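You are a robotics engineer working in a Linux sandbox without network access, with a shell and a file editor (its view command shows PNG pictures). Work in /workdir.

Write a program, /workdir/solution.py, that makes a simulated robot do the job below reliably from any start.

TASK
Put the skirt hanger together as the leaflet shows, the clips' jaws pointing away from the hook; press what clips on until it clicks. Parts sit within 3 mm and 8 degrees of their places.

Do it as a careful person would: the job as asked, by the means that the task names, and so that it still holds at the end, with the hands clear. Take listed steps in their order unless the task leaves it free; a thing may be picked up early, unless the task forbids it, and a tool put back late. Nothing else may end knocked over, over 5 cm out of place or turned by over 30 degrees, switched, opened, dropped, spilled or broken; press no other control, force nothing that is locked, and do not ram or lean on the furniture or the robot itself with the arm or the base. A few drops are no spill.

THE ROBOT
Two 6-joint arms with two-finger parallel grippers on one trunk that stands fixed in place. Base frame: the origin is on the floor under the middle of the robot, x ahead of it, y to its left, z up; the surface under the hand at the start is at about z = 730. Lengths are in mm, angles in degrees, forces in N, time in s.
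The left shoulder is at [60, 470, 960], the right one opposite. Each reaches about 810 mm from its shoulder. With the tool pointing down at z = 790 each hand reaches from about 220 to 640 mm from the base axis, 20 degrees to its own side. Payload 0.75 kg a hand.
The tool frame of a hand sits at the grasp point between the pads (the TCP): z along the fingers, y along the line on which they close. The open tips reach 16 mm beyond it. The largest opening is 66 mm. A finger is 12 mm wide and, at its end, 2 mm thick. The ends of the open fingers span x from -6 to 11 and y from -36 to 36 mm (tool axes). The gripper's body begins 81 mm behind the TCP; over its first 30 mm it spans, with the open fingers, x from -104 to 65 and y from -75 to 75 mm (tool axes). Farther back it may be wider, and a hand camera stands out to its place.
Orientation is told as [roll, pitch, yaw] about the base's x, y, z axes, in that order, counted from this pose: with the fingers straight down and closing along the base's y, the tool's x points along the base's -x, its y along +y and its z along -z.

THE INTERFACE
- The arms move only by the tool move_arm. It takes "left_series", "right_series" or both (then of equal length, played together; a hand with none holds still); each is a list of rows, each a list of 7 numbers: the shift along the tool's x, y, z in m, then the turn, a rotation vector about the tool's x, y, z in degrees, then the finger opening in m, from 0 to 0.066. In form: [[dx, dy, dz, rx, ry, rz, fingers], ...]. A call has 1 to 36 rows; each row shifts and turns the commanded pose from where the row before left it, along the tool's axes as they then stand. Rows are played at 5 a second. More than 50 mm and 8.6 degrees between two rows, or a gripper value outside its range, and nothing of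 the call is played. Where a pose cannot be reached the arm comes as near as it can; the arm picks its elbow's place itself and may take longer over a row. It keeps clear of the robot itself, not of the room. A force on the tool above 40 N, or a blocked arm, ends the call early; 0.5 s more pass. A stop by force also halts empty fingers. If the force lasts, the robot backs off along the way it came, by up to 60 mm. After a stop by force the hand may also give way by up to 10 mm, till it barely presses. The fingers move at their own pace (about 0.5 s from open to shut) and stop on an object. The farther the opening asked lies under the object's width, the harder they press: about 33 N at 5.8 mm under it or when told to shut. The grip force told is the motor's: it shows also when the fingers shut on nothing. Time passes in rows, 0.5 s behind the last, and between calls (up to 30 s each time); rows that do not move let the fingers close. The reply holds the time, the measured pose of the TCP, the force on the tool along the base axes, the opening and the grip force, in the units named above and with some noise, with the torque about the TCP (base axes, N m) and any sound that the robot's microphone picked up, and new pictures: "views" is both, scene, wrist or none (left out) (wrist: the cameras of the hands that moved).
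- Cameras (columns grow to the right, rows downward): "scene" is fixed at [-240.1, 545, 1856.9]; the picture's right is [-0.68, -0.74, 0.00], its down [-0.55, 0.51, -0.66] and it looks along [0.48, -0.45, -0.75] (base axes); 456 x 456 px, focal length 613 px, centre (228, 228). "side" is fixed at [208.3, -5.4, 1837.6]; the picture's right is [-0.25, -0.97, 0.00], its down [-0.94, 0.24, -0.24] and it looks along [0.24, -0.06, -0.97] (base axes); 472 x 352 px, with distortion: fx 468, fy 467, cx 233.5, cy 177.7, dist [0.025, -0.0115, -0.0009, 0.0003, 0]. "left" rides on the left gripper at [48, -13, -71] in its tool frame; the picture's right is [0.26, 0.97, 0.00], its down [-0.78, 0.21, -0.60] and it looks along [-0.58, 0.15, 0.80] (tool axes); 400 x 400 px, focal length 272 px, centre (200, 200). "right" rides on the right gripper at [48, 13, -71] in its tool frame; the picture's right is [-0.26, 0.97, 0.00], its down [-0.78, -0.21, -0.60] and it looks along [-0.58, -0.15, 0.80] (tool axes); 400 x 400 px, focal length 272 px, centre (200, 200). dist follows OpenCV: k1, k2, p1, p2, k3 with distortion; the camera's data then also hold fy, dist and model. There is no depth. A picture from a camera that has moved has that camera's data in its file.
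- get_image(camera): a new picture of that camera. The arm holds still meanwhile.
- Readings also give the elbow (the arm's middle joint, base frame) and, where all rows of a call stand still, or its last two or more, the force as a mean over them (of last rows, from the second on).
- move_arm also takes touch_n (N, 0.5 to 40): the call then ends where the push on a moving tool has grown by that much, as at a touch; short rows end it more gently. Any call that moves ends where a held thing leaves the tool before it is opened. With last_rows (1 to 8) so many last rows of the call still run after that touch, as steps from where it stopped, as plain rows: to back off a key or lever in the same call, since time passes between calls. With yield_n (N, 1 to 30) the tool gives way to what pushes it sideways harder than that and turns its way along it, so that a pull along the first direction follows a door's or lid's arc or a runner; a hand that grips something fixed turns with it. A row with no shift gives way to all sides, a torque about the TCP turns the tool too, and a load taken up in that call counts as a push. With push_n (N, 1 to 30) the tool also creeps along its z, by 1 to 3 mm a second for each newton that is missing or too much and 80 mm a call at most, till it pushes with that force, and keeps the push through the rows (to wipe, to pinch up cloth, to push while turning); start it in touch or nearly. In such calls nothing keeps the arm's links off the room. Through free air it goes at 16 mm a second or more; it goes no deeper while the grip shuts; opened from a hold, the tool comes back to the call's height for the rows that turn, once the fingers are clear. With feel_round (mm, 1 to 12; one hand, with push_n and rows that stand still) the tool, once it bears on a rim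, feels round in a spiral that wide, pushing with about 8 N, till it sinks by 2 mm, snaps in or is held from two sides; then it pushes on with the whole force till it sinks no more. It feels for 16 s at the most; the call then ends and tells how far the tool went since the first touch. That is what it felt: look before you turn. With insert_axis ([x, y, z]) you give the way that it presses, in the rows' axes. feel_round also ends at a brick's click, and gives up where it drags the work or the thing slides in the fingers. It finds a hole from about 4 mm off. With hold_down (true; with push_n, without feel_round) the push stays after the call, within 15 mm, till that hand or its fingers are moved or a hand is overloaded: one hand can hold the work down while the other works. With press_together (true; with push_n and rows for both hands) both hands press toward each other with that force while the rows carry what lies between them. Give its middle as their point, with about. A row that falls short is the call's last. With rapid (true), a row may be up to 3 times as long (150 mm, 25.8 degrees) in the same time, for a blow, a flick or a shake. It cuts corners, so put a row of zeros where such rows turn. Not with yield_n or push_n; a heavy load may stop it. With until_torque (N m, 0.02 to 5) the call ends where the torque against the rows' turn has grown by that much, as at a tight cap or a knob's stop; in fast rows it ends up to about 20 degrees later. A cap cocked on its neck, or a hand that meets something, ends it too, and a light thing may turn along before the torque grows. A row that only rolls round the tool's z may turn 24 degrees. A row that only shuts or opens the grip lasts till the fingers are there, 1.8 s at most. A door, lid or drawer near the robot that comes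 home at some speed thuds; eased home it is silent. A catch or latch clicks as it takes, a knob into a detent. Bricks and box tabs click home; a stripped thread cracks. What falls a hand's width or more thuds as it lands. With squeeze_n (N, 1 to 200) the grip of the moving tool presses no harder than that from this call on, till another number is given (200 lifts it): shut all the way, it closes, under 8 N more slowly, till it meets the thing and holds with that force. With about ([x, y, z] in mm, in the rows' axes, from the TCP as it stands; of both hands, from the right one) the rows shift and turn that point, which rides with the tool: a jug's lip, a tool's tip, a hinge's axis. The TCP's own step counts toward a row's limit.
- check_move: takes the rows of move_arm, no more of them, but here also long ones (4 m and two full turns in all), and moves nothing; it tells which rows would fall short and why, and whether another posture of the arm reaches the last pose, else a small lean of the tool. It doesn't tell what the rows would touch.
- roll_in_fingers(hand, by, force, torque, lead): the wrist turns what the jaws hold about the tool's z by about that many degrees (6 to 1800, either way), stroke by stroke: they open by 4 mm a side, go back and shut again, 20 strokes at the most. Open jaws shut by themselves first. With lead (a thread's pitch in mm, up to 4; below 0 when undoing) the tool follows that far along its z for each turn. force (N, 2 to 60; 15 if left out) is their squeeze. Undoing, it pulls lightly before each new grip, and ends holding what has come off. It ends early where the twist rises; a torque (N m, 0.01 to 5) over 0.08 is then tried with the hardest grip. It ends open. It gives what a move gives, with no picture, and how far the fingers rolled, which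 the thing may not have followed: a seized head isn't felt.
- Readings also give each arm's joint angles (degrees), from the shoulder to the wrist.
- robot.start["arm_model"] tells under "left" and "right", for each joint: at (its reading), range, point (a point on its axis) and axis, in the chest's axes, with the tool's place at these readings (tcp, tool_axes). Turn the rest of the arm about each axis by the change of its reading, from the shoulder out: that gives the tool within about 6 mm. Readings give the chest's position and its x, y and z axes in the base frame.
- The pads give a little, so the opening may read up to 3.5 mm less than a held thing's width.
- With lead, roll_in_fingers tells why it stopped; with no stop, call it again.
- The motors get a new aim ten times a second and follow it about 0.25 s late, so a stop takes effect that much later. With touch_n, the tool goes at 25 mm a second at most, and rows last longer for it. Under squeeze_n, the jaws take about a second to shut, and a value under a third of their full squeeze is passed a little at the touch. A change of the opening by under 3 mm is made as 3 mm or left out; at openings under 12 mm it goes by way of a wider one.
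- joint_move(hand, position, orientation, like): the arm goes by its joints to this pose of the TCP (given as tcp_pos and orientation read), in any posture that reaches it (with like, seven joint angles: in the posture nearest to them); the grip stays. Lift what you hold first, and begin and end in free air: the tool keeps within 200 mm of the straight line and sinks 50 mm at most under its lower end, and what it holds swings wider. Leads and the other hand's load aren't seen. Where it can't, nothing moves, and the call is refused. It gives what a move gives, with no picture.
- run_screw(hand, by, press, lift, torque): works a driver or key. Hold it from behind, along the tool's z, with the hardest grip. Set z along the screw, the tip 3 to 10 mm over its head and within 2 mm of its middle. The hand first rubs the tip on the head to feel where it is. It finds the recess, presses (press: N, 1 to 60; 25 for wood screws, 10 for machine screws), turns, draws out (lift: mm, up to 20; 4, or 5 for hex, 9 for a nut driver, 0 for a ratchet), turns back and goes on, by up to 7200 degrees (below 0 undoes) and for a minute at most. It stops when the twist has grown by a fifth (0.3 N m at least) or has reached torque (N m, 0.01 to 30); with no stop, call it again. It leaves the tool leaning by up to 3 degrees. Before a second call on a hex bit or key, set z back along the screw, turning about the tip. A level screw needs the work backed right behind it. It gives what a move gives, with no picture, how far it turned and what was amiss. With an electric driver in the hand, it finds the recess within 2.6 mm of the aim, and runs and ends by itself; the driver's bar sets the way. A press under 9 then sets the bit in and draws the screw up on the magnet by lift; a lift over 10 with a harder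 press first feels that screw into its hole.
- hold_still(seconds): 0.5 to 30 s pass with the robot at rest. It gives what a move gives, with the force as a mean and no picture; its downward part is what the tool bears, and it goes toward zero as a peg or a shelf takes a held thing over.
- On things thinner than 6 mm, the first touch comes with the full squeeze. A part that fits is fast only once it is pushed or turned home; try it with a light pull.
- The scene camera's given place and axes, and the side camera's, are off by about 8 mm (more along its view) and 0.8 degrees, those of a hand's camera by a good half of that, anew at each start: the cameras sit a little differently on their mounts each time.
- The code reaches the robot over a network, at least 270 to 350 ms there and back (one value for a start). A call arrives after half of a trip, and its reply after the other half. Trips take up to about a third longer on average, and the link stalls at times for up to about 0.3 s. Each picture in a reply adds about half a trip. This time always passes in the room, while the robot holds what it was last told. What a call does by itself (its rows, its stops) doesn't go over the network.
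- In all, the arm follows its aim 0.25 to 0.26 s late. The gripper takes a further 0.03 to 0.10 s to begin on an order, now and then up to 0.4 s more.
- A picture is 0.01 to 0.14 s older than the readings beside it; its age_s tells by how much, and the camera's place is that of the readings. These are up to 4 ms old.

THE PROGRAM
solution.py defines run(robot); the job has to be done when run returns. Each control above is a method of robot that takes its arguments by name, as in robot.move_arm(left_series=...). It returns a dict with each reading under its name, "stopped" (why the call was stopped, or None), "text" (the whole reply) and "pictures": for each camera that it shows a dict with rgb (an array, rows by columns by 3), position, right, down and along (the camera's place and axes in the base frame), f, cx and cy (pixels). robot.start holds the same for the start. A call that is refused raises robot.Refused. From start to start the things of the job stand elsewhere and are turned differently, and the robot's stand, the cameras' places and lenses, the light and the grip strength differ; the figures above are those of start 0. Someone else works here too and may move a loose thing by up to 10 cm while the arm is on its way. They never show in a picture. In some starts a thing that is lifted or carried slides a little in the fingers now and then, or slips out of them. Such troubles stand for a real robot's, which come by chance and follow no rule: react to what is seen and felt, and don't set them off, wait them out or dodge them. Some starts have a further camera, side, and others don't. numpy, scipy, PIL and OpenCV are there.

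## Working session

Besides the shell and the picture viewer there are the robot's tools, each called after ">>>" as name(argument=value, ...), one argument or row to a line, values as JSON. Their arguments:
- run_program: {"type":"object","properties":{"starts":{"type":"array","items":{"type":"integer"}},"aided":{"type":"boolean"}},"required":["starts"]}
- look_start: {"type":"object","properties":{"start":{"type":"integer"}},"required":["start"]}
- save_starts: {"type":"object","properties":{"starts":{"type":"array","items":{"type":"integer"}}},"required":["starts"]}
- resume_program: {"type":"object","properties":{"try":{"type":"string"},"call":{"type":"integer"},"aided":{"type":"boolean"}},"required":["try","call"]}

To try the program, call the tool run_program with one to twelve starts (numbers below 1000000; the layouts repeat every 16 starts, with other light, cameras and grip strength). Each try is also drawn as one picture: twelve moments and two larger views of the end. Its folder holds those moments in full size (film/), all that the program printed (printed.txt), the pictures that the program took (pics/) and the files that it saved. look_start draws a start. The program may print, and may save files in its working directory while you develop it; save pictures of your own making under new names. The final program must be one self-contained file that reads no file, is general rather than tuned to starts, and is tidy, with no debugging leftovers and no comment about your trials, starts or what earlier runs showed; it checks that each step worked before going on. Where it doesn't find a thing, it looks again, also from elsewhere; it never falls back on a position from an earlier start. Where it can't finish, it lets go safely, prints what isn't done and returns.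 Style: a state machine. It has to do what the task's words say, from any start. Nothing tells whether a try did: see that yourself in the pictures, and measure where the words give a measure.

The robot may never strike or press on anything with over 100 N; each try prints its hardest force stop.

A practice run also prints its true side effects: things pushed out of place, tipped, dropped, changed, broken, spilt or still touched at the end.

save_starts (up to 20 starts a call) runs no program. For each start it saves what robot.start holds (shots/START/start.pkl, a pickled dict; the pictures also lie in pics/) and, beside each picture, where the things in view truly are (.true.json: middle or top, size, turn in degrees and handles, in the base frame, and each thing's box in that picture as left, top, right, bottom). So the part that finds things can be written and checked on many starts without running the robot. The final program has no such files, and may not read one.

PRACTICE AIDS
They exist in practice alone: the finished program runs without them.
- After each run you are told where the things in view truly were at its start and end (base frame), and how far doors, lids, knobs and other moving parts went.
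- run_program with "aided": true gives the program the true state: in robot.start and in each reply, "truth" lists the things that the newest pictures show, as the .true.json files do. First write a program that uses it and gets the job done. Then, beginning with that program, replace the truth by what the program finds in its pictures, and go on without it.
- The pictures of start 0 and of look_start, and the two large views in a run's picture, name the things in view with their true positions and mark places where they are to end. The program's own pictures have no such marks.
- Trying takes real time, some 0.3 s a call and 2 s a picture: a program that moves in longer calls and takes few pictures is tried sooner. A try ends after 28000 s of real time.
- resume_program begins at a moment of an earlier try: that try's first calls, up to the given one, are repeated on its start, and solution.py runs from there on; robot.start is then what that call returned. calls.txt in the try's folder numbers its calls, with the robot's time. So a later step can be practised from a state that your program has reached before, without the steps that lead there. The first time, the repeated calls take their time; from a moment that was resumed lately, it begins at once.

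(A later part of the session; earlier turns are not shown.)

```bash
cd /workdir && cat src/h_job.py
```

```text
# ---------------------------------------------------------------------------- the job


class Job(Work):
    """The state machine: each state is a method that returns the next one."""
    PATIENCE = 200  # states for one step

    def __init__(self, robot):
        super().__init__(robot)
        self.checkpoint = self.set_up  # where the work goes on after a setback
        self.resume = self.touch_table  # where it goes on after the frame has been brought back
        self.lane = self.home = self.area = None
        self.part, self.leads = None, []  # where the next part is thought to lie, and where else it may
        self.passing = None  # how it is to change hands, if it has to be turned over
        self.footing = None  # the tool's pose before it last lifted the part
        self.astray = self.fell = self.located = self.studied = False
        self.effort = self.looks = self.tries = self.presses = self.pushes = 0

    def run(self):
        state = self.set_up
        while state:
            log("STATE", state.__name__, STEPS[self.done % len(STEPS)][0])
            self.effort += 1
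            try:
                state = self.give_up() if self.effort > self.PATIENCE else state()
            except (Setback, self.robot.Refused):
                log("SETBACK", WHERE())
                state = self.recover

    # ------------------------------------------------------------------------ getting ready

    def set_up(self):
        """Calibrate the arms in turn, until both have seen the frame in one place."""
        lays = {}
        for arm in self.arms:
            arm.resume()
        for arm in (self.right, self.left) * 3:
            if arm in lays and self.tie(arm, lays[arm]):
                self.checkpoint, self.effort = self.map_table, 0
                return self.map_table
            if not self.locate(arm, 2 if arm in lays else 6):
                break
            lays[arm] = len(self.lays) - 1
        self.effort += 80
        return self.set_up

    def map_table(self):
        """Find the trays and the parts, and a place between the trays where both arms reach the frame."""
        right, left = self.survey(self.right, -430), self.survey(self.left, 240)
        trays = [plan.layer(GREEN, TRAY) > 0.5 for plan in (right, left)]
        right_ys, left_ys = (Plan.Y[tray.sum(1) > 40, 0] for tray in trays)
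        if not (len(right_ys) and len(left_ys)):
            self.effort += 80
            return self.map_table
        far = Plan.X[0, trays[0].sum(0) > 40].max()
        self.lane = (right_ys.max() + left_ys.min()) / 2
        self.home = flat(370, np.clip(-110, right_ys.max() + 175, left_ys.min() - 168), TABLE, -90)
        self.area = ((Plan.Y > right_ys.min() - 100) & (Plan.Y < left_ys.max() + 100)
                     & (Plan.X < far + np.where(Plan.Y < right_ys.max(), 70, 10)))
        for arm, ys in ((self.right, right_ys), (self.left, left_ys)):
            arm.berth, arm.wall, arm.leaflet = ys.mean(), right_ys.min() - 165, (far + 15, right_ys.max() + 20)
        log("trays", right_ys[[0, -1]], left_ys[[0, -1]], far)
        for name, kind in KINDS.items():
            count = sum(n == name for n, _ in STEPS)
            known = lookalikes(self.lying, kind.stuff)
            found = (left if name in STAGES else right).spot(SHAPES[name], kind.stuff, kind.lying, kind.top,
                                                             kind.period, count, self.area, known)
            self.loose[name] = sorted((T for score, T in found if score > 0.3), key=lambda T: -apart(T, self.home))
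            log(name, [(round(float(s), 2), P(T)) for s, T in found])
        self.checkpoint, self.effort = self.find_frame, 0
        return self.bring_frame

    def find_frame(self):
        """Look for the frame all over the table, with a hand that is free."""
        free = [arm for arm in self.arms if not arm.laden]
        self.located = self.locate(self.right if self.right in free and self.effort < 100 else free[0], 2)
        self.effort += 6 if self.located else 80
        return self.bring_frame if self.located else self.find_frame

    def bring_frame(self):
        """Drag the frame to its place, unless the held part's target is still in reach."""
        laden = self.right.laden or self.left.laden
        if laden and self.reaches(self.arm, self.arm.tool, self.target @ self.move.grasp):
            return self.carry
        if self.off_home() > (10 if laden or self.drags else 20):
            return self.bring_frame if self.drag_frame(self.frame_way(self.home, self.lane)) else self.find_frame
        self.drags = 0
        return self.carry if laden else self.resume

    def off_home(self):
        """How far the frame is from its place, in mm or in half degrees."""
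        return max(apart(self.frame, self.home), 2 * abs(wrap(yaw_of(self.frame) - yaw_of(self.home))))

    def touch_table(self):
        """Feel how high the table is for each hand."""
        for arm in self.arms:
            self.other(arm).park()
            point = act(self.frame, (-70 * arm.side, 0, 0))
            arm.opening = OPEN
            arm.travel(arm.over(point, arm.bearing(point), 90), look=True)
            if not self.see_frame(arm, (3, 3, 2, 0.5, 0.5, 1)):
                return self.find_frame
            for x, y in ((-95, -40), (-40, 30)):
                self.sound(arm, act(levelled(self.frame, TABLE), (x * arm.side, y, 0)))
        self.refine()
        log("error", self.left.error, self.right.error)
        self.checkpoint, self.located, self.effort = self.search, False, 0
        mark(self, "ready")
        return self.choose

    # ------------------------------------------------------------------------ taking a part

    def choose(self):
        """Decide which part is next. One that has gone astray comes first, since it may be in the way."""
        if self.done == len(STEPS):
            return self.finish
        if self.off_home() > (40 if self.astray else 20):
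            self.resume = self.search if self.astray else self.choose
            return self.bring_frame
        loose, grasp = self.loose[self.name], pinch(self.kind.point, self.kind.yaw)
        if loose and not self.leads and not self.astray:
            loose[:] = sorted(loose, key=lambda T: min(5, self.room(T @ grasp, self.kind.width)))
            self.leads = [loose.pop()]
        if not self.leads:
            return self.search
        self.part, self.studied, self.passing = self.leads.pop(), False, None
        return self.inspect

    def search(self):
        """Look for the part: first around where it was last, then over each third of the table."""
        kind, rounds = self.kind, self.looks % 4
        self.looks += 1
        self.astray &= rounds < 3
        if rounds == 0 and self.part is not None:
            plan = self.look_around(self.nearest(self.part), [self.part[:3, 3]] * 3, 190, 0)
        else:
            sides = [(self.right, -430), (self.right, -160), (self.left, 240)]
            plan = self.survey(*sides[::-1 if self.name in STAGES else 1][rounds - 1])
            self.effort += 8
        known = lookalikes(self.placed + self.lying, kind.stuff)
        found = plan.spot(self.shape, kind.stuff, TRAY + 3, kind.top, kind.period, 3, self.area, known)
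        self.leads = [T for score, T in found[::-1] if score > max(0.4 if self.looks < 5 else 0.25, 0.7 * found[0][0])]
        log("found", [(round(float(s), 2), P(T)) for s, T in found])
        return self.choose

    def inspect(self):
        """Find the exact pose of a part that lies flat, and decide which hand takes it and how."""
        others = [(self.hanger, self.frame)]
        for look in range(3):
            move = self.route(self.part) if tilt_of(self.part) < 5 else None
            if not move:
                break
            arm, guess = move.arm, move.source
            log("move", arm.name, move.cost, P(move.source), P(move.grasp), move.final)
            self.other(arm).park()
            arm.opening = OPEN
            arm.travel(self.lookout(arm, raised(levelled(guess, guess[2, 3]) @ move.grasp, 32)), look=True)
            view = arm.view()
            fit = self.fit_lying([view], guess, 16, others)
            log("inspect", fit.share, fit.seen, P(fit.pose), TRUE(self.name, fit.pose))
            if fit.share < (0.55 if self.studied else 0.68) or fit.seen < 30 or not self.lies_flat(fit.pose):
                break
            self.note(view, fit.pose)
            self.part = self.flatten(view, fit.pose, others)
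            room, change = self.room(self.part @ move.grasp, move.width), untwist(inv(guess) @ fit.pose)
            log("level", P(self.part), room, len(self.rim), self.on_tray)
            if self.is_seated():
                return self.recheck
            same = np.linalg.norm(change[:2]) < 6 and np.linalg.norm(change[3:]) < 20
            if same and (look or room > 3) and arm.joints(self.part @ move.grasp) is not None:
                self.move = move
                cramped = room < 3 and not self.is_staged(self.part)
                return self.approach if cramped or self.fumbles % 3 == 2 else self.pick
        return self.study

    def study(self):
        """Find the part's pose, however it lies, by looking at it from several sides."""
        arm, again, self.studied = self.nearest(self.part), self.studied, True
        arm.opening = OPEN
        points = act(self.part, np.outer((-0.7, 0, 0.7), (*self.kind.span, 0)) + self.kind.point)
        views = self.look_around(arm, points[np.argsort(-points[:, 1])], 75, 18).views
        if not views:
            return self.choose
        fit = self.fit_lying(views, self.part, 120, [(self.hanger, self.frame)])
        log("study", len(views), fit.share, fit.seen, P(fit.pose), TRUE(self.name, fit.pose))
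        if fit.share < 0.55 or fit.seen < 30:
            return self.choose
        moved = apart(fit.pose, self.part)
        self.note(views[-1], fit.pose)
        if self.is_seated():
            return self.recheck
        if again or not self.lies_flat(fit.pose) and moved < 25:
            return self.approach
        return self.inspect

    def note(self, view, part):
        """Take note of where the part has been seen."""
        self.part, self.looks = part, 0
        self.loose[self.name] = [T for T in self.loose[self.name] if apart(T, part) > 10]
        self.find_tray(view, part)

    def is_seated(self):
        """Tells whether the part lies on its seat, and pushing it home has not been tried in vain."""
        return self.pushes < 3 and self.miss(self.part)[0] < 2.5 and tilt_of(self.part) < 20

    def recheck(self):
        self.move = self.route(self.frame @ self.seat)
        return self.check if self.move else self.find_frame

    def approach(self):
        """Get ready to turn over or lay aside a part that cannot go straight to its seat."""
        if self.name in STAGES and tilt_of(self.part) > 165 and self.is_staged(self.part):
            self.passing = self.hand_over(self.part)
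        move = self.passing[0] if self.passing else self.rescue(self.part)
        log("RESCUE", move and (move.arm.name, round(move.cost), P(move.source @ move.grasp), move.width,
                                P(move.target), P(move.target @ move.grasp)))
        if not move:
            return self.choose
        self.move, self.part = move, move.source
        self.other(move.arm).park()
        move.arm.opening = OPEN
        move.arm.travel(raised(move.source @ move.grasp, 35))
        return self.pick

    def pick(self):
        """Take the part, and note how it sits in the fingers."""
        arm, grasp, width = self.arm, self.move.grasp, self.move.width
        goal = self.part @ grasp
        bottom, top = self.shape.heights(self.part)
        play = np.clip(self.room(goal, width) - 1.5, 3.5, 7.5) + 3.5 * abs(goal[2, 1])
        arm.opening = min(OPEN, width + 2 * play)
        arm.go(raised(goal, 25), step=20)
        self.fumbles += 1
        arm.descend(goal, min(20, top - act(goal, TIP)[2] + 3))
        log("at", untwist(inv(goal) @ arm.tool), arm.force, arm.opening)
        arm.grip(0, look=True)
        log("grip", arm.width, arm.force)
        if self.name == "bar" and width == self.kind.width and arm.grips(self.kind.top):  # it is on edge
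            self.part, self.passing = raised(self.part @ self.roll(90), (width - self.kind.top) / 2), None
            self.move = self.move._replace(grasp=inv(self.part) @ goal, width=self.kind.top, final=False)
            log("ON EDGE")
        if not arm.grips(self.move.width):
            log("WIDTH", arm.width)
            return self.recover
        share = self.note_grip(self.part)
        if self.move.final and self.name == "clip":
            if self.fit_held(self.appears @ flat(0, 1.8, 0, 180), 2).share > share:
                log("FLIPPED")
                return self.recover
        self.leads, self.astray = [], False
        self.fumbles = self.tries = self.looks = self.presses = self.pushes = 0
        self.left.heard = self.right.heard = ""
        arm.hang = arm.tool[2, 3] - bottom + (6 if tilt_of(self.part) > 20 else 0)
        return self.lift

    def lift(self):
        """Lift the part, and see that it comes free if it lay on the hanger."""
        on_hanger = self.miss(self.part)[0] < 15 or not self.move.final and apart(self.part, self.frame) < 170
        self.footing = self.arm.tool
        self.arm.lift(25, look=on_hanger)
        if on_hanger and self.is_caught():
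            return self.put_back
        return self.pass_on if self.passing else self.carry

    def put_back(self):
        """The part has taken the hanger along. Put it down again."""
        log("CAUGHT")
        self.arm.go(self.footing, step=4, free=False)
        self.part, self.fumbles, self.astray = self.arm.tool @ self.held, 1, True
        self.let_go(12)
        self.resume = self.check if self.clicked() and self.move.final else self.search
        return self.find_frame

    def pass_on(self):
        """Hold the part on end, and let the other hand take it from its other side."""
        giver, (_, move, meeting) = self.arm, self.passing
        giver.travel(pose(MEETING, giver.tool[:3, :3]))
        giver.go(meeting @ self.move.grasp, level=False, look=True)
        if not self.holding():
            return self.dropped
        self.see_held()
        taker, part = move.arm, giver.tool @ self.held
        taker.opening = move.width + 30
        taker.go(part @ move.grasp @ pose(-40 * UP), look=True)
        fit = taker.view().fit(self.shape, part, (4, 4, 4, 1.5, 1.5, 1.5), pose(MEETING))
        log("offered", fit.share, fit.seen, untwist(inv(part) @ fit.pose))
        if fit.share < 0.55:
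            return self.swing_back
        taker.settle(fit.pose @ move.grasp @ pose(2 * UP), 1.5)
        taker.grip(0)
        log("taken", taker.width, taker.force, giver.force)
        if taker.grips(move.width):
            self.move, taker.hang, giver.hang = move, giver.hang, None
            self.note_grip(fit.pose)
        return self.swing_back

    def swing_back(self):
        """Draw the empty hand off the part that is held on end, and hold that level again."""
        free = self.other(self.arm)
        free.grip(OPEN)
        if apart(free.tool, self.arm.tool) < 120:
            free.go(free.tool @ pose(-60 * UP), step=15)
        free.park()
        self.arm.go(pose(MEETING, (self.target @ self.move.grasp)[:3, :3]), level=False)
        return self.carry

    # ------------------------------------------------------------------------ putting it in its place

    def carry(self):
        """Bring the part near its place, and look at both."""
        arm, expected = self.arm, self.target
        if not self.reaches(arm, arm.tool, self.over_target(0)):
            return self.set_aside
        self.other(arm).park()
        goal = self.lookout(arm, self.over_target(self.hover()), self.kind.aside)
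        if apart(arm.tool, self.over_target(0)) < 20:
            arm.go(goal, step=12, look=True, free=False)
        else:
            arm.travel(goal, look=True)
        if not self.holding():
            return self.dropped
        seen, located, self.located = self.see_held(), self.located, False
        others = [(self.shape, arm.tool @ self.held)]
        if self.frame_is_gone(arm, others) and not located:
            return self.find_frame
        if apart(expected, self.target) > 12:
            return self.carry
        if not self.move.final:
            return self.lay_down
        if self.name not in ("clip", "marker"):
            others += [(SHAPES[name], T) for name, T in self.placed]
            self.see_frame(arm, (1, 1, 0.1, 0.07, 0.07, 0.4), pose(act(arm.tool, (30, 0, 40))), others, SHAPES["frame"])
        return self.insert if seen and (self.presses or not self.fingers_stand_out()) else self.set_aside

    def set_aside(self):
        """Choose a place where the held part can be laid down and taken anew."""
        print(f"The {self.name} does not go on as it is held, and is laid aside.")
        part = self.arm.tool @ self.held
        move = self.easiest(self.asides(self.arm, part, inv(self.held), self.move.width, 0, list(self.rests(part))))
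        self.move = move or self.move._replace(target=inv(self.frame) @ levelled(part, LOW - 15), final=False)
        return self.carry if move else self.lay_down

    def lay_down(self):
        arm = self.arm
        arm.go(self.over_target(max(15, self.hover())))
        arm.settle(self.over_target(15), 2)
        arm.go(self.over_target(-1), step=4, free=False)
        log("laid", self.standing())
        up = np.eye(3)[np.abs(self.target[2, :3]).argmax()]
        centre = self.target @ pose(self.shape.centre)
        fallen = pose(centre[:3, 3], rot(righting(centre, up * np.sign(centre[2, :3]))) @ centre[:3, :3])
        fallen = fallen @ pose(-self.shape.centre)
        self.part = raised(fallen, self.shape.heights(self.target)[0] - self.shape.heights(fallen)[0])
        if self.is_upside_down():
            self.part = self.part @ self.roll(180)
        self.leads, self.astray, self.layings = [self.part], True, self.layings + 1
        self.let_go(12)
        return self.choose

    def insert(self):
        """Lower the part onto its seat. Each further try aims a little farther off."""
        arm, kind = self.arm, self.kind
        spread = min(1.3, 0.25 * max(0, self.tries - 1))
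        offset = flat(*self.random.normal(size=2) * spread, 0, self.random.normal() * 0.25 * spread)
        arm.go(self.over_target(self.hover(), offset), step=20)
        for _ in range(6):
            arm.go(self.over_target(kind.rim + 4, offset), step=6)
            miss = self.standing() - untwist(offset)
            if np.hypot(miss[0], miss[1]) + max(kind.span) * np.radians(abs(miss[5])) < 0.9:
                break
        log("hover", self.standing(), HOVER(self))
        arm.go(self.over_target(max(-2, kind.rim - 6), offset), step=1.5, free=False)
        log("probe", self.standing(), arm.force)
        limit = kind.on + min(1.5, 0.3 * self.tries)
        if self.standing()[2] < max(kind.rim - 2, limit + 2):
            arm.go(self.over_target(-2, offset), step=2, free=False)
            log("down", self.standing(), arm.force)
        return self.press if self.clicked() or self.standing()[2] < limit else self.retry

    def press(self):
        """Press the part home and let go of it, unless it still stands too high or has yet to click."""
        self.part, self.astray = self.target, True
        for _ in range(2 * (self.name == "marker")):
            if abs(self.standing()[1]) > 0.7:
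                self.arm.go(self.over_target(self.standing()[2] + 0.5), free=False)
                log("slid", self.standing(), self.arm.force)
        self.presses += 1
        sunk = self.press_on(12 + 6 * (self.presses + self.kind.clicks) if self.kind.clicks else 6)
        unfinished = self.standing()[2] > self.kind.on or self.kind.clicks and self.presses < 3
        slid = self.name == "plate" and sunk > 3  # its catches take more than the grip bears: the tips have to push
        if unfinished and not (self.clicked() or slid):
            return self.retry
        log("IN", self.name, self.tries)
        self.let_go(7)
        return self.check

    def retry(self):
        """Lift the part off what it has missed."""
        self.tries, self.footing = self.tries + 1, self.arm.tool
        self.arm.lift(self.hover() - self.standing()[2], look=True)
        if not self.holding():
            return self.dropped
        if self.clicked() or self.is_caught():
            return self.put_back
        return self.set_aside if self.tries >= 10 or self.is_upside_down() else self.carry

    def is_upside_down(self):
        """A strip looks the same from both sides, but one that has fallen over does not click."""
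        return self.name == "strip" and self.fell and self.presses >= 2

    def push_home(self):
        """Press on the part with the tips of the shut fingers."""
        arm = self.arm
        self.pushes += 1
        goal = self.target @ pose((0, self.kind.middle, self.kind.top), self.move.grasp[:3, :3]) @ pose(-TIP)
        arm.opening = 0
        arm.go(raised(goal, 20))
        arm.settle(raised(goal, 6), 1.2)
        arm.go(goal, step=2, free=False)
        self.press_on(18 + 6 * self.pushes if self.kind.clicks else 12)
        arm.lift(20)
        arm.opening = OPEN
        return self.check

    def press_on(self, limit):
        """Press ever harder until the part has clicked home: up to the limit, and beyond it after a first click.

        Tells how far the hand has sunk.
        """
        arm, command, height = self.arm, self.arm.command, self.arm.tool[2, 3]
        for force in range(6, 31, 6):
            if 0 < self.clicked() < self.kind.clicks or not self.clicked() and force <= limit:
                arm.bear_down(6)
                log("press", self.standing(), arm.force)
        sunk = height - arm.tool[2, 3]
        arm.play([command])
        return sunk

    def let_go(self, play):
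        arm = self.arm
        arm.hang = None
        arm.grip(arm.width + play)
        arm.lift(20 + 15 * abs(arm.tool[2, 1]))
        arm.opening = OPEN

    def check(self):
        """See that the part is on its seat, and that it has clicked if it clips on."""
        arm, located, self.located = self.arm, self.located, False
        self.other(arm).park()
        goal = self.lookout(arm, raised(self.target @ self.move.grasp, 32))
        (arm.go if apart(arm.tool, self.target) < 60 else arm.travel)(goal, look=True)
        if self.frame_is_gone(arm, [(self.shape, self.target)]) and not located:
            self.resume = self.check
            return self.find_frame
        fit = self.fit_lying([arm.view()], self.target, 0 if self.clicked() else 30)
        log("CHECK", self.name, fit.share, untwist(inv(self.target) @ fit.pose), TRUE(self.name, self.target))
        beside, above = self.miss(fit.pose)
        in_place = fit.share > 0.55 and beside < 3.5
        if self.clicked() < self.kind.clicks or not (self.clicked() or in_place and above < 2 + self.kind.rim / 2):
            self.part, self.astray = self.target, True
            self.pushes += 3 * (not in_place)
            return self.push_home if self.pushes < 3 else self.search
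        self.done += 1
        self.hanger = hanger_shape(self.done)
        self.part, self.leads, self.astray, self.fell = None, [], False, False
        self.effort = self.looks = self.pushes = self.layings = 0
        self.left.heard = self.right.heard = ""
        mark(self, self.done)
        return self.choose

    # ------------------------------------------------------------------------ setbacks and the end

    def dropped(self):
        """The fingers have lost the part."""
        print(f"The {self.name} has slipped out of the fingers.")
        log("DROPPED", P(self.arm.tool @ self.held))
        self.part, self.astray, self.fell = levelled(self.arm.tool @ self.held, TRAY), True, True
        self.let_go(self.move.width + 10)
        return self.check if self.move.final and apart(self.part, self.target) < 10 else self.search

    def recover(self):
        """Get the hands clear after a stop or a bad grasp, and go on from what they hold."""
        for arm in self.arms:
            if not arm.laden and arm.tool[2, 3] < CLEAR - 20:
                self.astray = self.move is not None
                arm.grip(arm.width + 8)
                arm.lift(30)
            if not arm.laden:
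                arm.opening = OPEN
        if not (self.left.laden or self.right.laden):
            return self.check if self.clicked() and self.move and self.move.final else self.checkpoint
        self.arm.grip(0)
        if not self.holding():
            return self.dropped
        if self.clicked() and self.move.final:
            return self.press
        if self.arm.tool[2, 3] > MEETING[2] - 50 and self.passing:
            return self.swing_back
        self.arm.lift(max(5, LOW + self.arm.hang - self.arm.tool[2, 3]))
        return self.bring_frame

    def give_up(self):
        """Put down what is held, and tell what is left to do."""
        print("Not done:", ", ".join(name for name, _ in STEPS[self.done:]) or "moving the hands away")
        for arm in self.arms:
            with suppress(Setback, self.robot.Refused):
                if arm.laden:
                    arm.go(raised(arm.tool, TABLE + arm.hang - arm.tool[2, 3]), step=5, free=False, touch_n=8)
            with suppress(Setback, self.robot.Refused):
                arm.hang = None
                arm.grip(arm.width + 15)
                arm.park()

    def finish(self):
        self.checkpoint = self.finish
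        for arm in self.arms:
            arm.park()
        print("The hanger is assembled.")


def run(robot):
    Job(robot).run()
```

```bash
cd /workdir && cat src/g_work.py; cat tools/dev.py
```

```text
# ---------------------------------------------------------------------------- the parts and their ways

# stuff, lying, top: what a part looks like, at what height it is laid out, and how tall it is.
# period: the turn after which it is the same again.
# point, yaw, width: where and how turned the fingers' ends take it for its seat, and how wide it is there.
# play: how far from that point it may be taken just to be moved.
# ahead: how far the hand moves toward its camera's side to look straight down on what has to fit.
# aside, high: how far sideways, and how high over the table, the part is held to see the seat past it.
# rim, on: how high above its seat the part is when it just touches what it goes onto, and at most when it has gone on.
# middle, span: its holes or the ends of its slot lie at middle - span and middle + span.
# clicks: how often it clicks as it clips on.
Kind = namedtuple("Kind", "stuff lying top period point yaw width play ahead aside high rim on middle span clicks")
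KINDS = {
    "bar": Kind(STEEL, TRAY + 8, 5.4, 180, (0, 0, -1.5), 0, 11.8, (25, 0), 106, 18, 38, 13.1, 3.8, 0, (135, 0), 0),
    "strip": Kind(BROWN, TRAY + 8, 8.8, 180, (0, 0, 2.5), 90, 18, (0, 25), -28, 22, 33, 7.4, 3.8, 0, (0, 60), 1),
    "clip": Kind(PINK, TRAY, 17.5, 360, (0, 0.9, 4), 0, 47, (0, 11), -20, 0, 32, 10.5, 5, 10.5, (12, 0), 1),
    "hook": Kind(DARK, TRAY + 8, 7, 360, (0, -43, 2), 90, 54, (0, 0), -28, 0, 33, 13.4, 6, -43, (16, 0), 0),
    "plate": Kind(BROWN, TRAY, 8.6, 180, (0, 0, 2.5), 0, 23.8, (18, 0), -20, 28, 34, 5.2, 3.3, 0, (16, 0), 2),
    "marker": Kind(YELLOW, TRAY, 16.8, 180, (0, 0, 7), 90, 25.7, (0, 0), -22, 0, 37, 11.8, 6, 0, (0, 10), 1),
    "cap": Kind(DARK, TRAY, 14, 30, (0, 0, 4), 0, 21.7, (0, 0), -25, 0, 32, 7.8, 4.7, 0, (0, 0), 1)}

# The leaflet's steps: each part and its seat on the frame.
STEPS = ([("bar", flat(0, y, 7.6)) for y in BAR_YS]
         + [("strip", flat(k * LEG_X, BAR_YS[1], 13)) for k in (1, -1)]
         + [("clip", flat(k * CLIP_X, y - 10.5, 2.5)) for y in BAR_YS for k in (-1, 1)]
         + [("hook", flat(0, RAIL_Y + 43, 7.8)), ("plate", flat(0, RAIL_Y, 16)), ("marker", flat(0, 114, 4.2))]
         + [("cap", flat(k * LEG_X, RAIL_Y, 7.8)) for k in (-1, 1)])

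# Where a part is laid down to be taken anew: the long ones on the frame, where both hands reach, the others beside it.
STAGES = {"bar": flat(0, -54, 7.6), "strip": flat(-111, BAR_YS[1], 13)}
ASIDE = flat(85, 148, 0, 90)
MEETING = np.array([420.0, 0.0, 930.0])  # where a long part that is to be turned over changes hands

# An arm takes a part at the source with a grasp and brings it to a target on the frame, which is its seat if final.
Move = namedtuple("Move", "cost arm source grasp width target final")


def hanger_shape(count):
    """The frame after so many steps. Until the plate holds it, the hook droops and is no guide to the frame's place."""
    shape, droop = frame_shape(), pose((0, -32, 0), rot((-7, 0, 0))) @ pose((0, 32, 0))
    for k, (name, seat) in enumerate(STEPS[:count], 1):
        fast = name != "hook" or k < count
        shape.add(SHAPES[name], seat if fast else seat @ droop, fast)
    return shape


def lookalikes(parts, stuff):
    """The corners of each block of those parts that are made of the stuff."""
    return [act(T, corners) for name, T in parts if KINDS[name].stuff == stuff for *_, corners in SHAPES[name].blocks]


class Work(Bench):
    """What is known of the parts, how the next one can be moved, and how it is seen."""

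    def __init__(self, robot):
        super().__init__(robot)
        self.done = 0
        self.loose = {name: [] for name in KINDS}
        self.move = self.held = self.appears = self.taken = None
        self.on_tray, self.rim = False, np.zeros((0, 3))
        self.fumbles = self.layings = 0

    @property
    def name(self):
        return STEPS[self.done][0]

    @property
    def seat(self):
        return STEPS[self.done][1]

    @property
    def stage(self):
        return STAGES.get(self.name, ASIDE)

    @property
    def kind(self):
        return KINDS[self.name]

    @property
    def shape(self):
        return SHAPES[self.name]

    @property
    def box(self):
        return np.array([*self.shape.size[:2], self.kind.top])

    @property
    def long_axis(self):
        return np.eye(3)[self.shape.size[:2].argmax()]

    @property
    def arm(self):
        return self.move.arm

    @property
    def target(self):
        return self.frame @ self.move.target

    @property
    def placed(self):
        return [(name, self.frame @ seat) for name, seat in STEPS[:self.done]]

    @property
    def lying(self):
        return [(name, T) for name, poses in self.loose.items() for T in poses]

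    def roll(self, angle):
        """A turn of the part about its long middle line."""
        middle = pose(UP * self.kind.top / 2)
        return middle @ pose(R=rot(self.long_axis * angle)) @ inv(middle)

    def nearest(self, part):
        return min(self.arms, key=lambda arm: np.linalg.norm(part[:3, 3] - arm.chain.points[1]))

    # ------------------------------------------------------------------------ choosing moves

    def reaches(self, arm, start, goal):
        """Tells whether the arm can carry a part from one pose of its tool to another."""
        begin, end = (raised(T, max(0, LOW + 20 - T[2, 3])) for T in (start, goal))
        return (all(arm.joints(T, margin=3) is not None for T in (goal, drawn_back(goal, 10)))
                and all(arm.joints(T) is not None for T in (begin, drawn_back(start, 12)))
                and arm.line(arm.joints(begin), end, level=True) is not None)

    def lookout(self, arm, tool, aside=0.0):
        """The tool's pose shifted so that the camera looks straight down on the part's place, as far as it reaches."""
        along = unit(tool[:3, 0] * (1, 1, 0))
        ahead = self.kind.ahead - 36 * (tool[:3, 2] @ along)
        goals = (pose(along * shift + np.cross(along, UP) * aside * arm.side) @ tool for shift in (ahead, 0.6 * ahead))
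        return next((T for T in goals if arm.joints(raised(T, CLEAR - T[2, 3]), margin=4) is not None
                     and arm.joints(T, margin=4) is not None), tool)

    def room(self, tool, width):
        """How far the fingers may stand off a part on each side before they meet something."""
        near = [act(inv(tool) @ T, SHAPES[name].points) for name, T in self.lying if 8 < apart(T, tool) < 160]
        x, y, z = np.vstack([*near, act(inv(tool), self.rim), act(inv(tool) @ self.frame, self.hanger.points)]).T
        up = TIP[2] - z
        beside = (up > -1) & (x > -3 - 0.36 * up) & (x < 11 + 0.2 * up)
        return (np.abs(y) - 2.1 - 0.44 * up)[beside].min(initial=99) - width / 2

    def cramp(self, tool, width):
        """The cost of a grasp for want of room. After vain tries, chance has a say so that another one is taken."""
        vain = self.fumbles + max(0, self.layings - 2)
        return 4 * max(0, 5 - self.room(tool, width)) + 12 * vain * self.random.random()

    def easiest(self, moves):
        return next((m for m in sorted(moves, key=lambda m: m.cost)
                     if self.reaches(m.arm, m.source @ m.grasp, self.frame @ m.target @ m.grasp)), None)

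    def level_move(self, arm, source, target, final):
        """The easiest way for an arm to take the upright part from a pose to a place on the frame, or None."""
        kind, moves = self.kind, []
        spins = [flat(0, 0, 0, spin) for spin in range(0, 360, kind.period)]

        def strains(poses, base, grasp):
            qs = [(T, arm.joints(base @ T @ grasp)) for T in poses]
            return [(T, 2 * max(0, 12 - arm.chain.margin(q)) + 0.02 * abs(q[5])) for T, q in qs if q is not None]

        def poor_view(tool):
            return 0.4 * max(0, abs(kind.ahead) - 20 - apart(self.lookout(arm, raised(tool, 25)), tool))

        for turn, lean in product((0, 180)[:1 + (len(spins) < 3)], (0, 8, -8, 16, -16, 24, -24, 32)):
            grasp = pinch(kind.point, kind.yaw + turn, lean)
            starts = [(T, cost + self.cramp(T @ grasp, kind.width))
                      for T, cost in strains([source @ spin for spin in spins], np.eye(4), grasp)]
            goals = [(T, cost + poor_view(self.frame @ T @ grasp))
                     for T, cost in strains([target @ spin for spin in spins], self.frame, grasp)]
            moves += [Move(abs(lean) + a + b, arm, start, grasp, kind.width, goal, final)
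                      for (start, a), (goal, b) in product(starts, goals)]
        return self.easiest(moves)

    def route(self, source):
        """The first move on the upright part's easiest way to its seat, or None."""
        stage, moves = self.frame @ self.stage, []
        for arm in self.arms:
            moves.append(self.level_move(arm, source, self.seat, True))
            if self.name in STAGES and apart(source, stage) > 30:
                first = self.level_move(arm, source, self.stage, False)
                second = first and self.level_move(self.other(arm), stage, self.seat, True)
                moves.append(second and first._replace(cost=12 + 0.2 * first.cost + second.cost))
        return min(filter(None, moves), key=lambda m: m.cost, default=None)

    def holds(self, part):
        """Grasps of the part however it lies, each with the width between the pads and a cost."""
        size, play = self.box, np.array([*self.kind.play, 0])
        middle, up = np.array([*self.kind.point[:2], size[2] / 2]), part[2, :3]
        for axis, sense, shift, depth in product(np.eye(3), (1, -1), (0, 1, -1), (0.75, 0.1, -0.25)):
            width, slant = size @ axis, abs(up @ axis)
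            if width > 56 or slant > 0.62 or shift and not np.cross(play, axis).any():
                continue
            down = unit(axis * (up @ axis) - up)
            half = (size / 2 / np.maximum(np.abs(down), 0.01)).min()
            axes = np.c_[np.cross(sense * axis, down), sense * axis, down]
            for lean in (0, 20, -20, 38, -38) if half * (1 + depth) > 4.5 else ():
                tips = middle + shift * play + down * (depth * half - 0.06 * abs(lean))
                grasp = pose(tips, axes @ rot((0, lean, 0))) @ pose(-TIP)
                if act(part, tips)[2] - slant * (width / 2 + 4) > TABLE - 2.5:
                    yield grasp, width, self.cramp(part @ grasp, width) + 8 * (abs(shift) + 0.75 - depth)

    def rests(self, part):
        """Poses at the stage from which the part falls upright, or onto a face nearer to that, each with a cost."""
        size = self.box
        for up in np.vstack([np.eye(3), -np.eye(3)]):
            turn, tall = righting(part, up), size @ np.abs(up)
            angle = np.linalg.norm(turn) if part[2, :3] @ up > -0.7 else np.inf
            wide = size[np.abs(np.cross(up, turn @ part[:3, :3])).argmax()]
            for short in (0, min(angle, 1.25 * np.degrees(np.arctan2(wide, tall)) - 27)) if angle < 180 else ():
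                heading = yaw_of(pose(R=rot(turn)) @ part)
                R = rot(unit(turn) * (angle - max(0, short))) @ part[:3, :3]
                for spin in range(0, 360, 180 if size.max() > 100 else 45):
                    T = pose(R=rot(UP * (spin - heading)) @ R) @ pose(-self.shape.centre)
                    yield self.stage @ raised(T, -self.shape.heights(T)[0]), (1 - up[2]) * (70 + tall) + 0.3 * short

    def asides(self, arm, source, grasp, width, cost, rests):
        """The moves that bring the part with a grasp to one of the rests."""
        tilts = [(target, price, 180 - tilt_of(target @ grasp)) for target, price in rests]
        cost += 0.01 * (180 - tilt_of(source @ grasp)) ** 2
        return [Move(cost + price + 0.01 * tilt ** 2, arm, source, grasp, width, target, False)
                for target, price, tilt in tilts if tilt < 48]

    def rescue(self, part):
        """The easiest way to lay aside a part that lies askew, has tumbled or is hemmed in, or None."""
        if self.name == "cap":
            part = part @ flat(0, 0, 0, np.degrees(np.arctan2(-part[2, 0], part[2, 1])))
        rests = list(self.rests(part))
        return self.easiest(move for grasp, width, cost in self.holds(part) for arm in self.arms
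                            if arm.joints(part @ grasp, margin=4) is not None
                            for move in self.asides(arm, part, grasp, width, cost, rests))

    def hand_over(self, part):
        """The easiest two moves that turn a long part over, and the pose, on end, in which it changes hands."""
        def ways(arm, side, shift, targets):
            for turn, lean, target in product((0, 180), (10, 20, 30), targets):
                axes = rot(lean * np.cross(down, UP)) @ hand(self.kind.yaw + turn)
                grasp = side @ pose(self.kind.point + shift * down, axes) @ pose(-TIP)
                goal = self.frame @ target @ grasp
                q = arm.joints(pose(MEETING, goal[:3, :3]))
                line = q is not None and arm.line(q, meeting @ grasp)
                if line and self.reaches(arm, arm.true_pose(q), goal):
                    yield Move(len(line) + abs(lean - 20), arm, part, grasp, self.kind.width, target, False)

        plans = []
        for giver, down in product(self.arms, (self.long_axis, -self.long_axis)):
            axes = np.c_[-UP, (0, -giver.side, 0), (-giver.side, 0, 0)] @ np.array([down, UP, np.cross(down, UP)])
            meeting = pose(MEETING, axes)
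            plans += product(ways(giver, self.roll(180), 20, [inv(self.frame) @ part]),
                             ways(self.other(giver), np.eye(4), -20, [self.stage, self.stage @ flat(0, 0, 0, 180)]),
                             [meeting])
        return min(plans, key=lambda plan: plan[0].cost + plan[1].cost, default=None)

    # ------------------------------------------------------------------------ seeing the part

    def fit_lying(self, views, guess, attempts, others=()):
        """Fit the part near a guess: level if that will do, else tilted, else tumbled. It may lie either way round."""
        for view in views:
            view.blind |= view.covered(lookalikes(self.placed, self.kind.stuff), 4)
        shape, random = self.shape, self.random
        centre, length = pose(shape.centre), shape.size[:2].max()
        along = self.long_axis
        turns = {"clip": (0, 180), "marker": (0, 90), "cap": range(0, 180, 30)}.get(self.name, (0,))
        level = pose(act(guess, shape.centre), rot(righting(guess, UP)) @ guess[:3, :3])

        def merit(fit):
            return fit.share - 0.1 * ramp(tilt_of(fit.pose), 3, 6)

        best = max((fit_views(views, shape, guess @ centre @ flat(0, 0, 0, turn) @ inv(centre), (5, 5, 3, 0.7, 0.7, 4),
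                              pose(act(guess, self.kind.point)), others) for turn in turns[:2]), key=merit)
        seen = best.seen
        for attempt in range(attempts):
            if merit(best) > (0.86 if attempt < 16 else 0.72):
                break
            views = views[1:] + views[:1]
            tilts = np.where(along, 15, min(20, 1200 / length)) * (1, 1, 0) * (attempt >= 16)
            roll = random.uniform(-180, 180) if attempt >= 32 and (length < 100 or attempt % 2) else 0
            R = rot(UP * random.choice(turns)) @ rot(random.normal(size=3) * tilts) @ rot(along * roll)
            middle = level @ pose(random.normal(size=3) * (3 + along * length / 18), R)
            sight = unit(views[0].camera[:3, 3] - middle[:3, 3]) if len(views) == 1 else UP
            rise = TABLE + random.uniform(0, 13) - shape.heights(middle @ inv(centre))[0]
            middle = pose(sight * rise / sight[2]) @ middle
            fit = fit_views(views, shape, middle @ inv(centre), (6, 6, 5, *(0.7 + tilts / 2 + 5 * UP)), middle, others)
            low = shape.heights(fit.pose)[0] - TABLE
            if merit(fit) > merit(best) + 0.03 and fit.seen > 0.6 * seen and -6 < low < 28:
                best = fit
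        return best._replace(pose=self.right_way_up(views, best.pose, guess, others))

    def right_way_up(self, views, part, guess, others):
        """Of the poses that give the same outline, the one that the part's marks tell, or the nearest to the guess."""
        def likelihood(T):
            fits = [view.fit(MARKS[self.name], T, (1.5, 0.7, 0.7, 0.5, 0.1, 0.1), T, others)
                    for view in views if self.name in MARKS]
            return sum(fit.seen * (fit.share - 0.33) for fit in fits if fit.seen > 6) + T[:3, 2] @ guess[:3, 2]

        if self.name in ("bar", "strip", "plate", "cap"):
            part = max(part, part @ self.roll(180), key=likelihood)
        return part @ flat(0, 0, 0, -yaw_of(inv(guess) @ part)) if self.name == "cap" else part

    def lies_flat(self, part):
        return tilt_of(part) < min(5, 630 / self.shape.size.max())

    def flatten(self, view, part, others):
        """The exact pose of a part that lies flat."""
        place = self.frame @ (self.seat if self.miss(part)[0] < 15 else self.stage)
        floors = (TRAY, self.kind.lying) if self.on_tray else (TABLE, place[2, 3])
        floor = min(floors, key=lambda z: abs(z - part[2, 3]))
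        return view.fit(self.shape, levelled(part, 0.35 * floor + 0.65 * part[2, 3]), (2, 2, 0.1, 0.1, 0.1, 1),
                        pose(act(view.camera, (0, 0, 90))), others).pose

    def find_tray(self, view, part):
        """Take note of whether the part lies on a tray, and of the rim near it: that is where the green ends."""
        xs, ys = (part[k, 3] + np.arange(-70, 71, 2) for k in (0, 1))
        cells = np.dstack([*np.meshgrid(xs, ys), np.full((71, 71), TRAY_RIM)])
        points = act(inv(view.camera), cells)
        uv = view.pixels(points)
        shown = view.shows(points) & (view.sample(view.covered([act(part, self.shape.corners)], 3), uv) == 0)
        green = (shown & (view.sample(view.looks_like(GREEN), uv) > 0.5)).astype(np.uint8)
        tray = np.zeros_like(green)
        if green.sum() > 60:
            cv2.fillConvexPoly(tray, cv2.convexHull(cv2.findNonZero(green)), 1)
        outside = (shown & (tray == 0)).astype(np.uint8)
        self.on_tray, self.rim = tray[35, 35] > 0, cells[cv2.dilate(outside, np.ones((5, 5), np.uint8)) & tray > 0]

    def is_staged(self, part):
        return apart(part, self.frame @ self.stage) < 15

    def miss(self, part):
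        """How far beside and how far above their seats the holes of the part are."""
        holes = np.outer((-1, 1), (*self.kind.span, 0)) + (0, self.kind.middle, 0)
        seen = act(inv(self.frame @ self.seat) @ part, holes)
        off = min((seen[::k] - holes for k in (1, -1)[:1 + (self.kind.period < 360)]), key=np.linalg.norm)
        return np.abs(off[:, :2]).max(), off[:, 2].max()

    def fit_held(self, guess, slack=1.0):
        arm = self.arm
        return arm.view().fit(self.shape, arm.tool @ guess, np.array((1.5, 0.5, 1.5, 0.4, 1.5, 0.5)) * slack,
                              arm.tool @ pose(TIP))

    def note_grip(self, part):
        """Take note of how the part, which was at this pose, sits in the shut fingers. Tells how well that fits."""
        tips, grasp = self.arm.tool @ pose(TIP), self.move.grasp @ pose(TIP)
        off = untwist(inv(tips) @ part @ grasp) * (1, 0, 1, 0, 1, 0)
        held = self.appears = pose(TIP) @ twist(off) @ inv(grasp)
        for _ in range(2):
            fit = self.fit_held(self.appears)
            self.appears = inv(self.arm.tool) @ fit.pose
        off = untwist(pose(-TIP) @ self.appears @ inv(held) @ pose(TIP))
        log("appears", off, fit.share)
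        shift = off[0] + off[2] / 2  # across the line of sight
        shift *= abs(shift) > 3.3 and fit.share > 0.7
        self.held = flat(*TIP, off[5]) @ flat(shift, 0, 0) @ pose(-TIP) @ held
        self.taken = self.held, self.appears
        return fit.share

    def holding(self):
        return self.arm.width > max(2, self.move.width - 5)

    def fingers_stand_out(self):
        """Tells whether the fingers' ends reach so far below the held part that they would meet the hanger first."""
        return act(inv(self.held), TIP)[2] < min(self.kind.point[2] - 3.5, -1)

    def see_held(self):
        """Take note of how far the part has slid since it was taken. Tells whether it was seen."""
        fit = self.fit_held(self.appears)
        if fit.share < 0.7:
            fit = max(fit, self.fit_held(self.appears, 4), key=lambda f: f.share)
        if fit.share < 0.45:
            log("UNSEEN", fit.share)
            return False
        self.appears = inv(self.arm.tool) @ fit.pose
        sight = pose(TIP - 3 * UP, rot((0, -27, 0)))
        slide = untwist(inv(sight) @ self.appears @ inv(self.taken[1]) @ sight)
        log("held", fit.share, fit.seen, slide, self.arm.width)
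        unsure = min(3, 200 / self.shape.size.max())  # degrees: the shorter the part, the less its pitch shows
        slide[4] -= np.clip(slide[4], -unsure, unsure)
        slide *= np.abs(slide) > (0.8, 0.7, 2, 1.5, 0, 1)
        slide[2] *= slide[0] != 0  # a true slide is never along the line of sight alone
        self.held = sight @ twist(slide) @ inv(sight) @ self.taken[0]
        return True

    def over_target(self, height, offset=np.eye(4)):
        """The tool's pose that has the held part so high over its target."""
        return raised(self.target @ offset, height) @ inv(self.held)

    def hover(self):
        """How high over its target the held part is clear of the hanger."""
        return self.kind.high - self.shape.heights(self.move.target)[0]

    def standing(self):
        """The held part's pose in its target's frame, taken at the fingers."""
        point = pose((*self.kind.point[:2], 0))
        return untwist(inv(self.target @ point) @ self.arm.tool @ self.held @ point)

    def is_caught(self):
        """Tells whether the frame has left its place as the held part was lifted off it."""
        return self.frame_is_gone(self.arm, [(self.shape, self.arm.tool @ self.held)])

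    def clicked(self):
        """How many catches have been heard to take, and not to pop open again, since the part was taken."""
        count = 0
        for sound in re.findall("snap|click|pop", self.left.heard + self.right.heard):
            count = max(0, count - 1) if sound == "pop" else count + 1
        return count




# ---- DEV
import builtins, pickle, traceback, base64, time as _time
LOGF=open('out.txt','w'); DATA=[]; VIEWS=[]; FITS=[]; SPY=[]; JOB=[]
def log(*a):
    builtins.print('#%d'%(SPY[0].n if SPY else 0),*[np.round(x,2) if isinstance(x,(np.ndarray,float,np.floating)) else [round(float(y),2) for y in x] if isinstance(x,list) and x and isinstance(x[0],float) else x for x in a],file=LOGF); LOGF.flush()
np.set_printoptions(suppress=True,linewidth=220,precision=2)
class Spy:
    def __init__(s,robot): s.r=robot; s.start=robot.start; s.Refused=robot.Refused; s.n=0; s.calls=[('start',{},robot.start)]; SPY[:]=[s]
    def __getattr__(s,k):
        def f(**kw):
            try: r=getattr(s.r,k)(**kw)
            except s.Refused as e:
                log('     REFUSED',k,e); raise
            s.n+=1; s.calls.append((k,kw,{a:b for a,b in r.items() if a!='pictures'}))
            extra={a:b for a,b in r.items() if not any(a.startswith(p) for p in('left_','right_','chest','time','text','pictures','truth','stopped')) and 'joints allow' not in a and 'stops so far' not in a}
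            if r.get('stopped') or extra: log('     t=%s'%r.get('time'),k,'STOP' if r.get('stopped') else '',r.get('stopped') or '',extra)
            return r
        return f
    def dump(s):
        pickle.dump((s.calls,DATA,VIEWS,FITS),open('log.pkl','wb'))
def truth(robot,name=None):
    for k,kw,r in reversed(robot.calls):
        if r.get('truth'):
            t=r['truth']; t=t['things'] if isinstance(t,dict) else t
            return [x for x in t if name is None or x['name'].endswith(name)]
    return []
def TRUE(name,T):
    t=truth(SPY[0],name)
    if not t: return ''
    t=min(t,key=lambda x:np.hypot(*(np.array(x['centre'][:2])-T[:2,3])))
    return 'true(%d %d %d y%d t%d)'%(*t['centre'][:2],t['foot_top_z'][0],t['yaw'],t['tilt'])
def REL(name,frame,part):
    fr=truth(SPY[0],'frame'); ps=truth(SPY[0],name)
    if not(fr and ps): return ''
    Tf=flat(*fr[0]['centre'][:2],730,fr[0]['yaw']); est=inv(frame)@part
    tr=min((inv(Tf)@flat(*p['centre'][:2],p['foot_top_z'][0],p['yaw']) for p in ps),key=lambda T:apart(T,est))
    return 'bias(%.1f %.1f %.1f y%.1f)'%(*(est-tr)[:3,3],wrap(yaw_of(est)-yaw_of(tr),180))
def P(T): return '(%.1f %.1f %.1f y%.1f t%.1f)'%(*T[:3,3],yaw_of(T),tilt_of(T))
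_view=Arm.view
def _spy_view(self):
    v=_view(self); v.id=len(VIEWS)
    VIEWS.append(dict(n=SPY[0].n,arm=self.name,camera=v.camera,white=v.white,tool=self.tool,width=self.width,q=self.q,error=self.error,picture=self.reply['pictures'][self.name]))
    return v
Arm.view=_spy_view
_fit=View.fit
def _spy_fit(self,shape,guess,sigma,pivot=None,others=()):
    f=_fit(self,shape,guess,sigma,pivot,others)
    if hasattr(self,'id'):
        nm=lambda s:([k for k in SHAPES if SHAPES[k] is s]+['mark'+k for k in MARKS if MARKS[k] is s]+['hanger%d'%JOB[0].done])[0]
        FITS.append(dict(view=self.id,shape=nm(shape),guess=guess,sigma=np.array(sigma),pivot=pivot,others=[(nm(s),T) for s,T in others],pose=f.pose,share=f.share,seen=f.seen))
    return f
View.fit=_spy_fit
def WHERE():
    import sys
    return ' '.join('%s:%d'%(f.name,f.lineno) for f in traceback.extract_tb(sys.exc_info()[2])[1:])
def HOVER(J):
    if not truth(SPY[0]): return ''
    J.arm.look(); return REL(J.name,J.frame,J.arm.tool@J.held)
class _Pickler(pickle.Pickler):
    def persistent_id(s,o):
        if o is SPY[0]: return 'robot'
        if isinstance(o,Plan): return 'plan'
        for c in (Move,Sighting,Touch,Arm,Chain,Shape):
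            if o is c: return c.__name__
class _Unpickler(pickle.Unpickler):
    def persistent_load(s,k): return SPY[0] if k=='robot' else None if k=='plan' else globals()[k]
def mark(J,tag):
    keep=[a.reply for a in J.arms]
    for a in J.arms: a.reply={}
    st={k:v for k,v in J.__dict__.items() if k not in('hanger','checkpoint','set_up','resume')}
    st['sightings']=[s._replace(view=None) for s in J.sightings]
    with open('mark_%s.pkl'%tag,'wb') as f: _Pickler(f).dump(st)
    for a,r in zip(J.arms,keep): a.reply=r
    log('MARK',tag,'t=',SPY[0].calls[-1][2].get('time'),'cpu %.0f'%_time.process_time())
STATE=None
def run(robot):
    robot=Spy(robot)
    try:
        if STATE:
            import io
            J=Job.__new__(Job); J.__dict__.update(robot=robot,fell=False,passing=None,on_tray=False); J.__dict__.update(_Unpickler(io.BytesIO(base64.b64decode(STATE))).load()); JOB[:]=[J]
            J.hanger=hanger_shape(J.done)
            for a in J.arms: a.read({**robot.start,'pictures':{}})
            J.set_up=J.choose; J.checkpoint=J.resume=J.search
        else:
            J=Job(robot); JOB[:]=[J]
        J.run()
    except Exception: log(traceback.format_exc())
    log('END',JOB[0].done,'t=',robot.calls[-1][2].get('time'),'cpu %.0f'%_time.process_time())
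    robot.dump()
```

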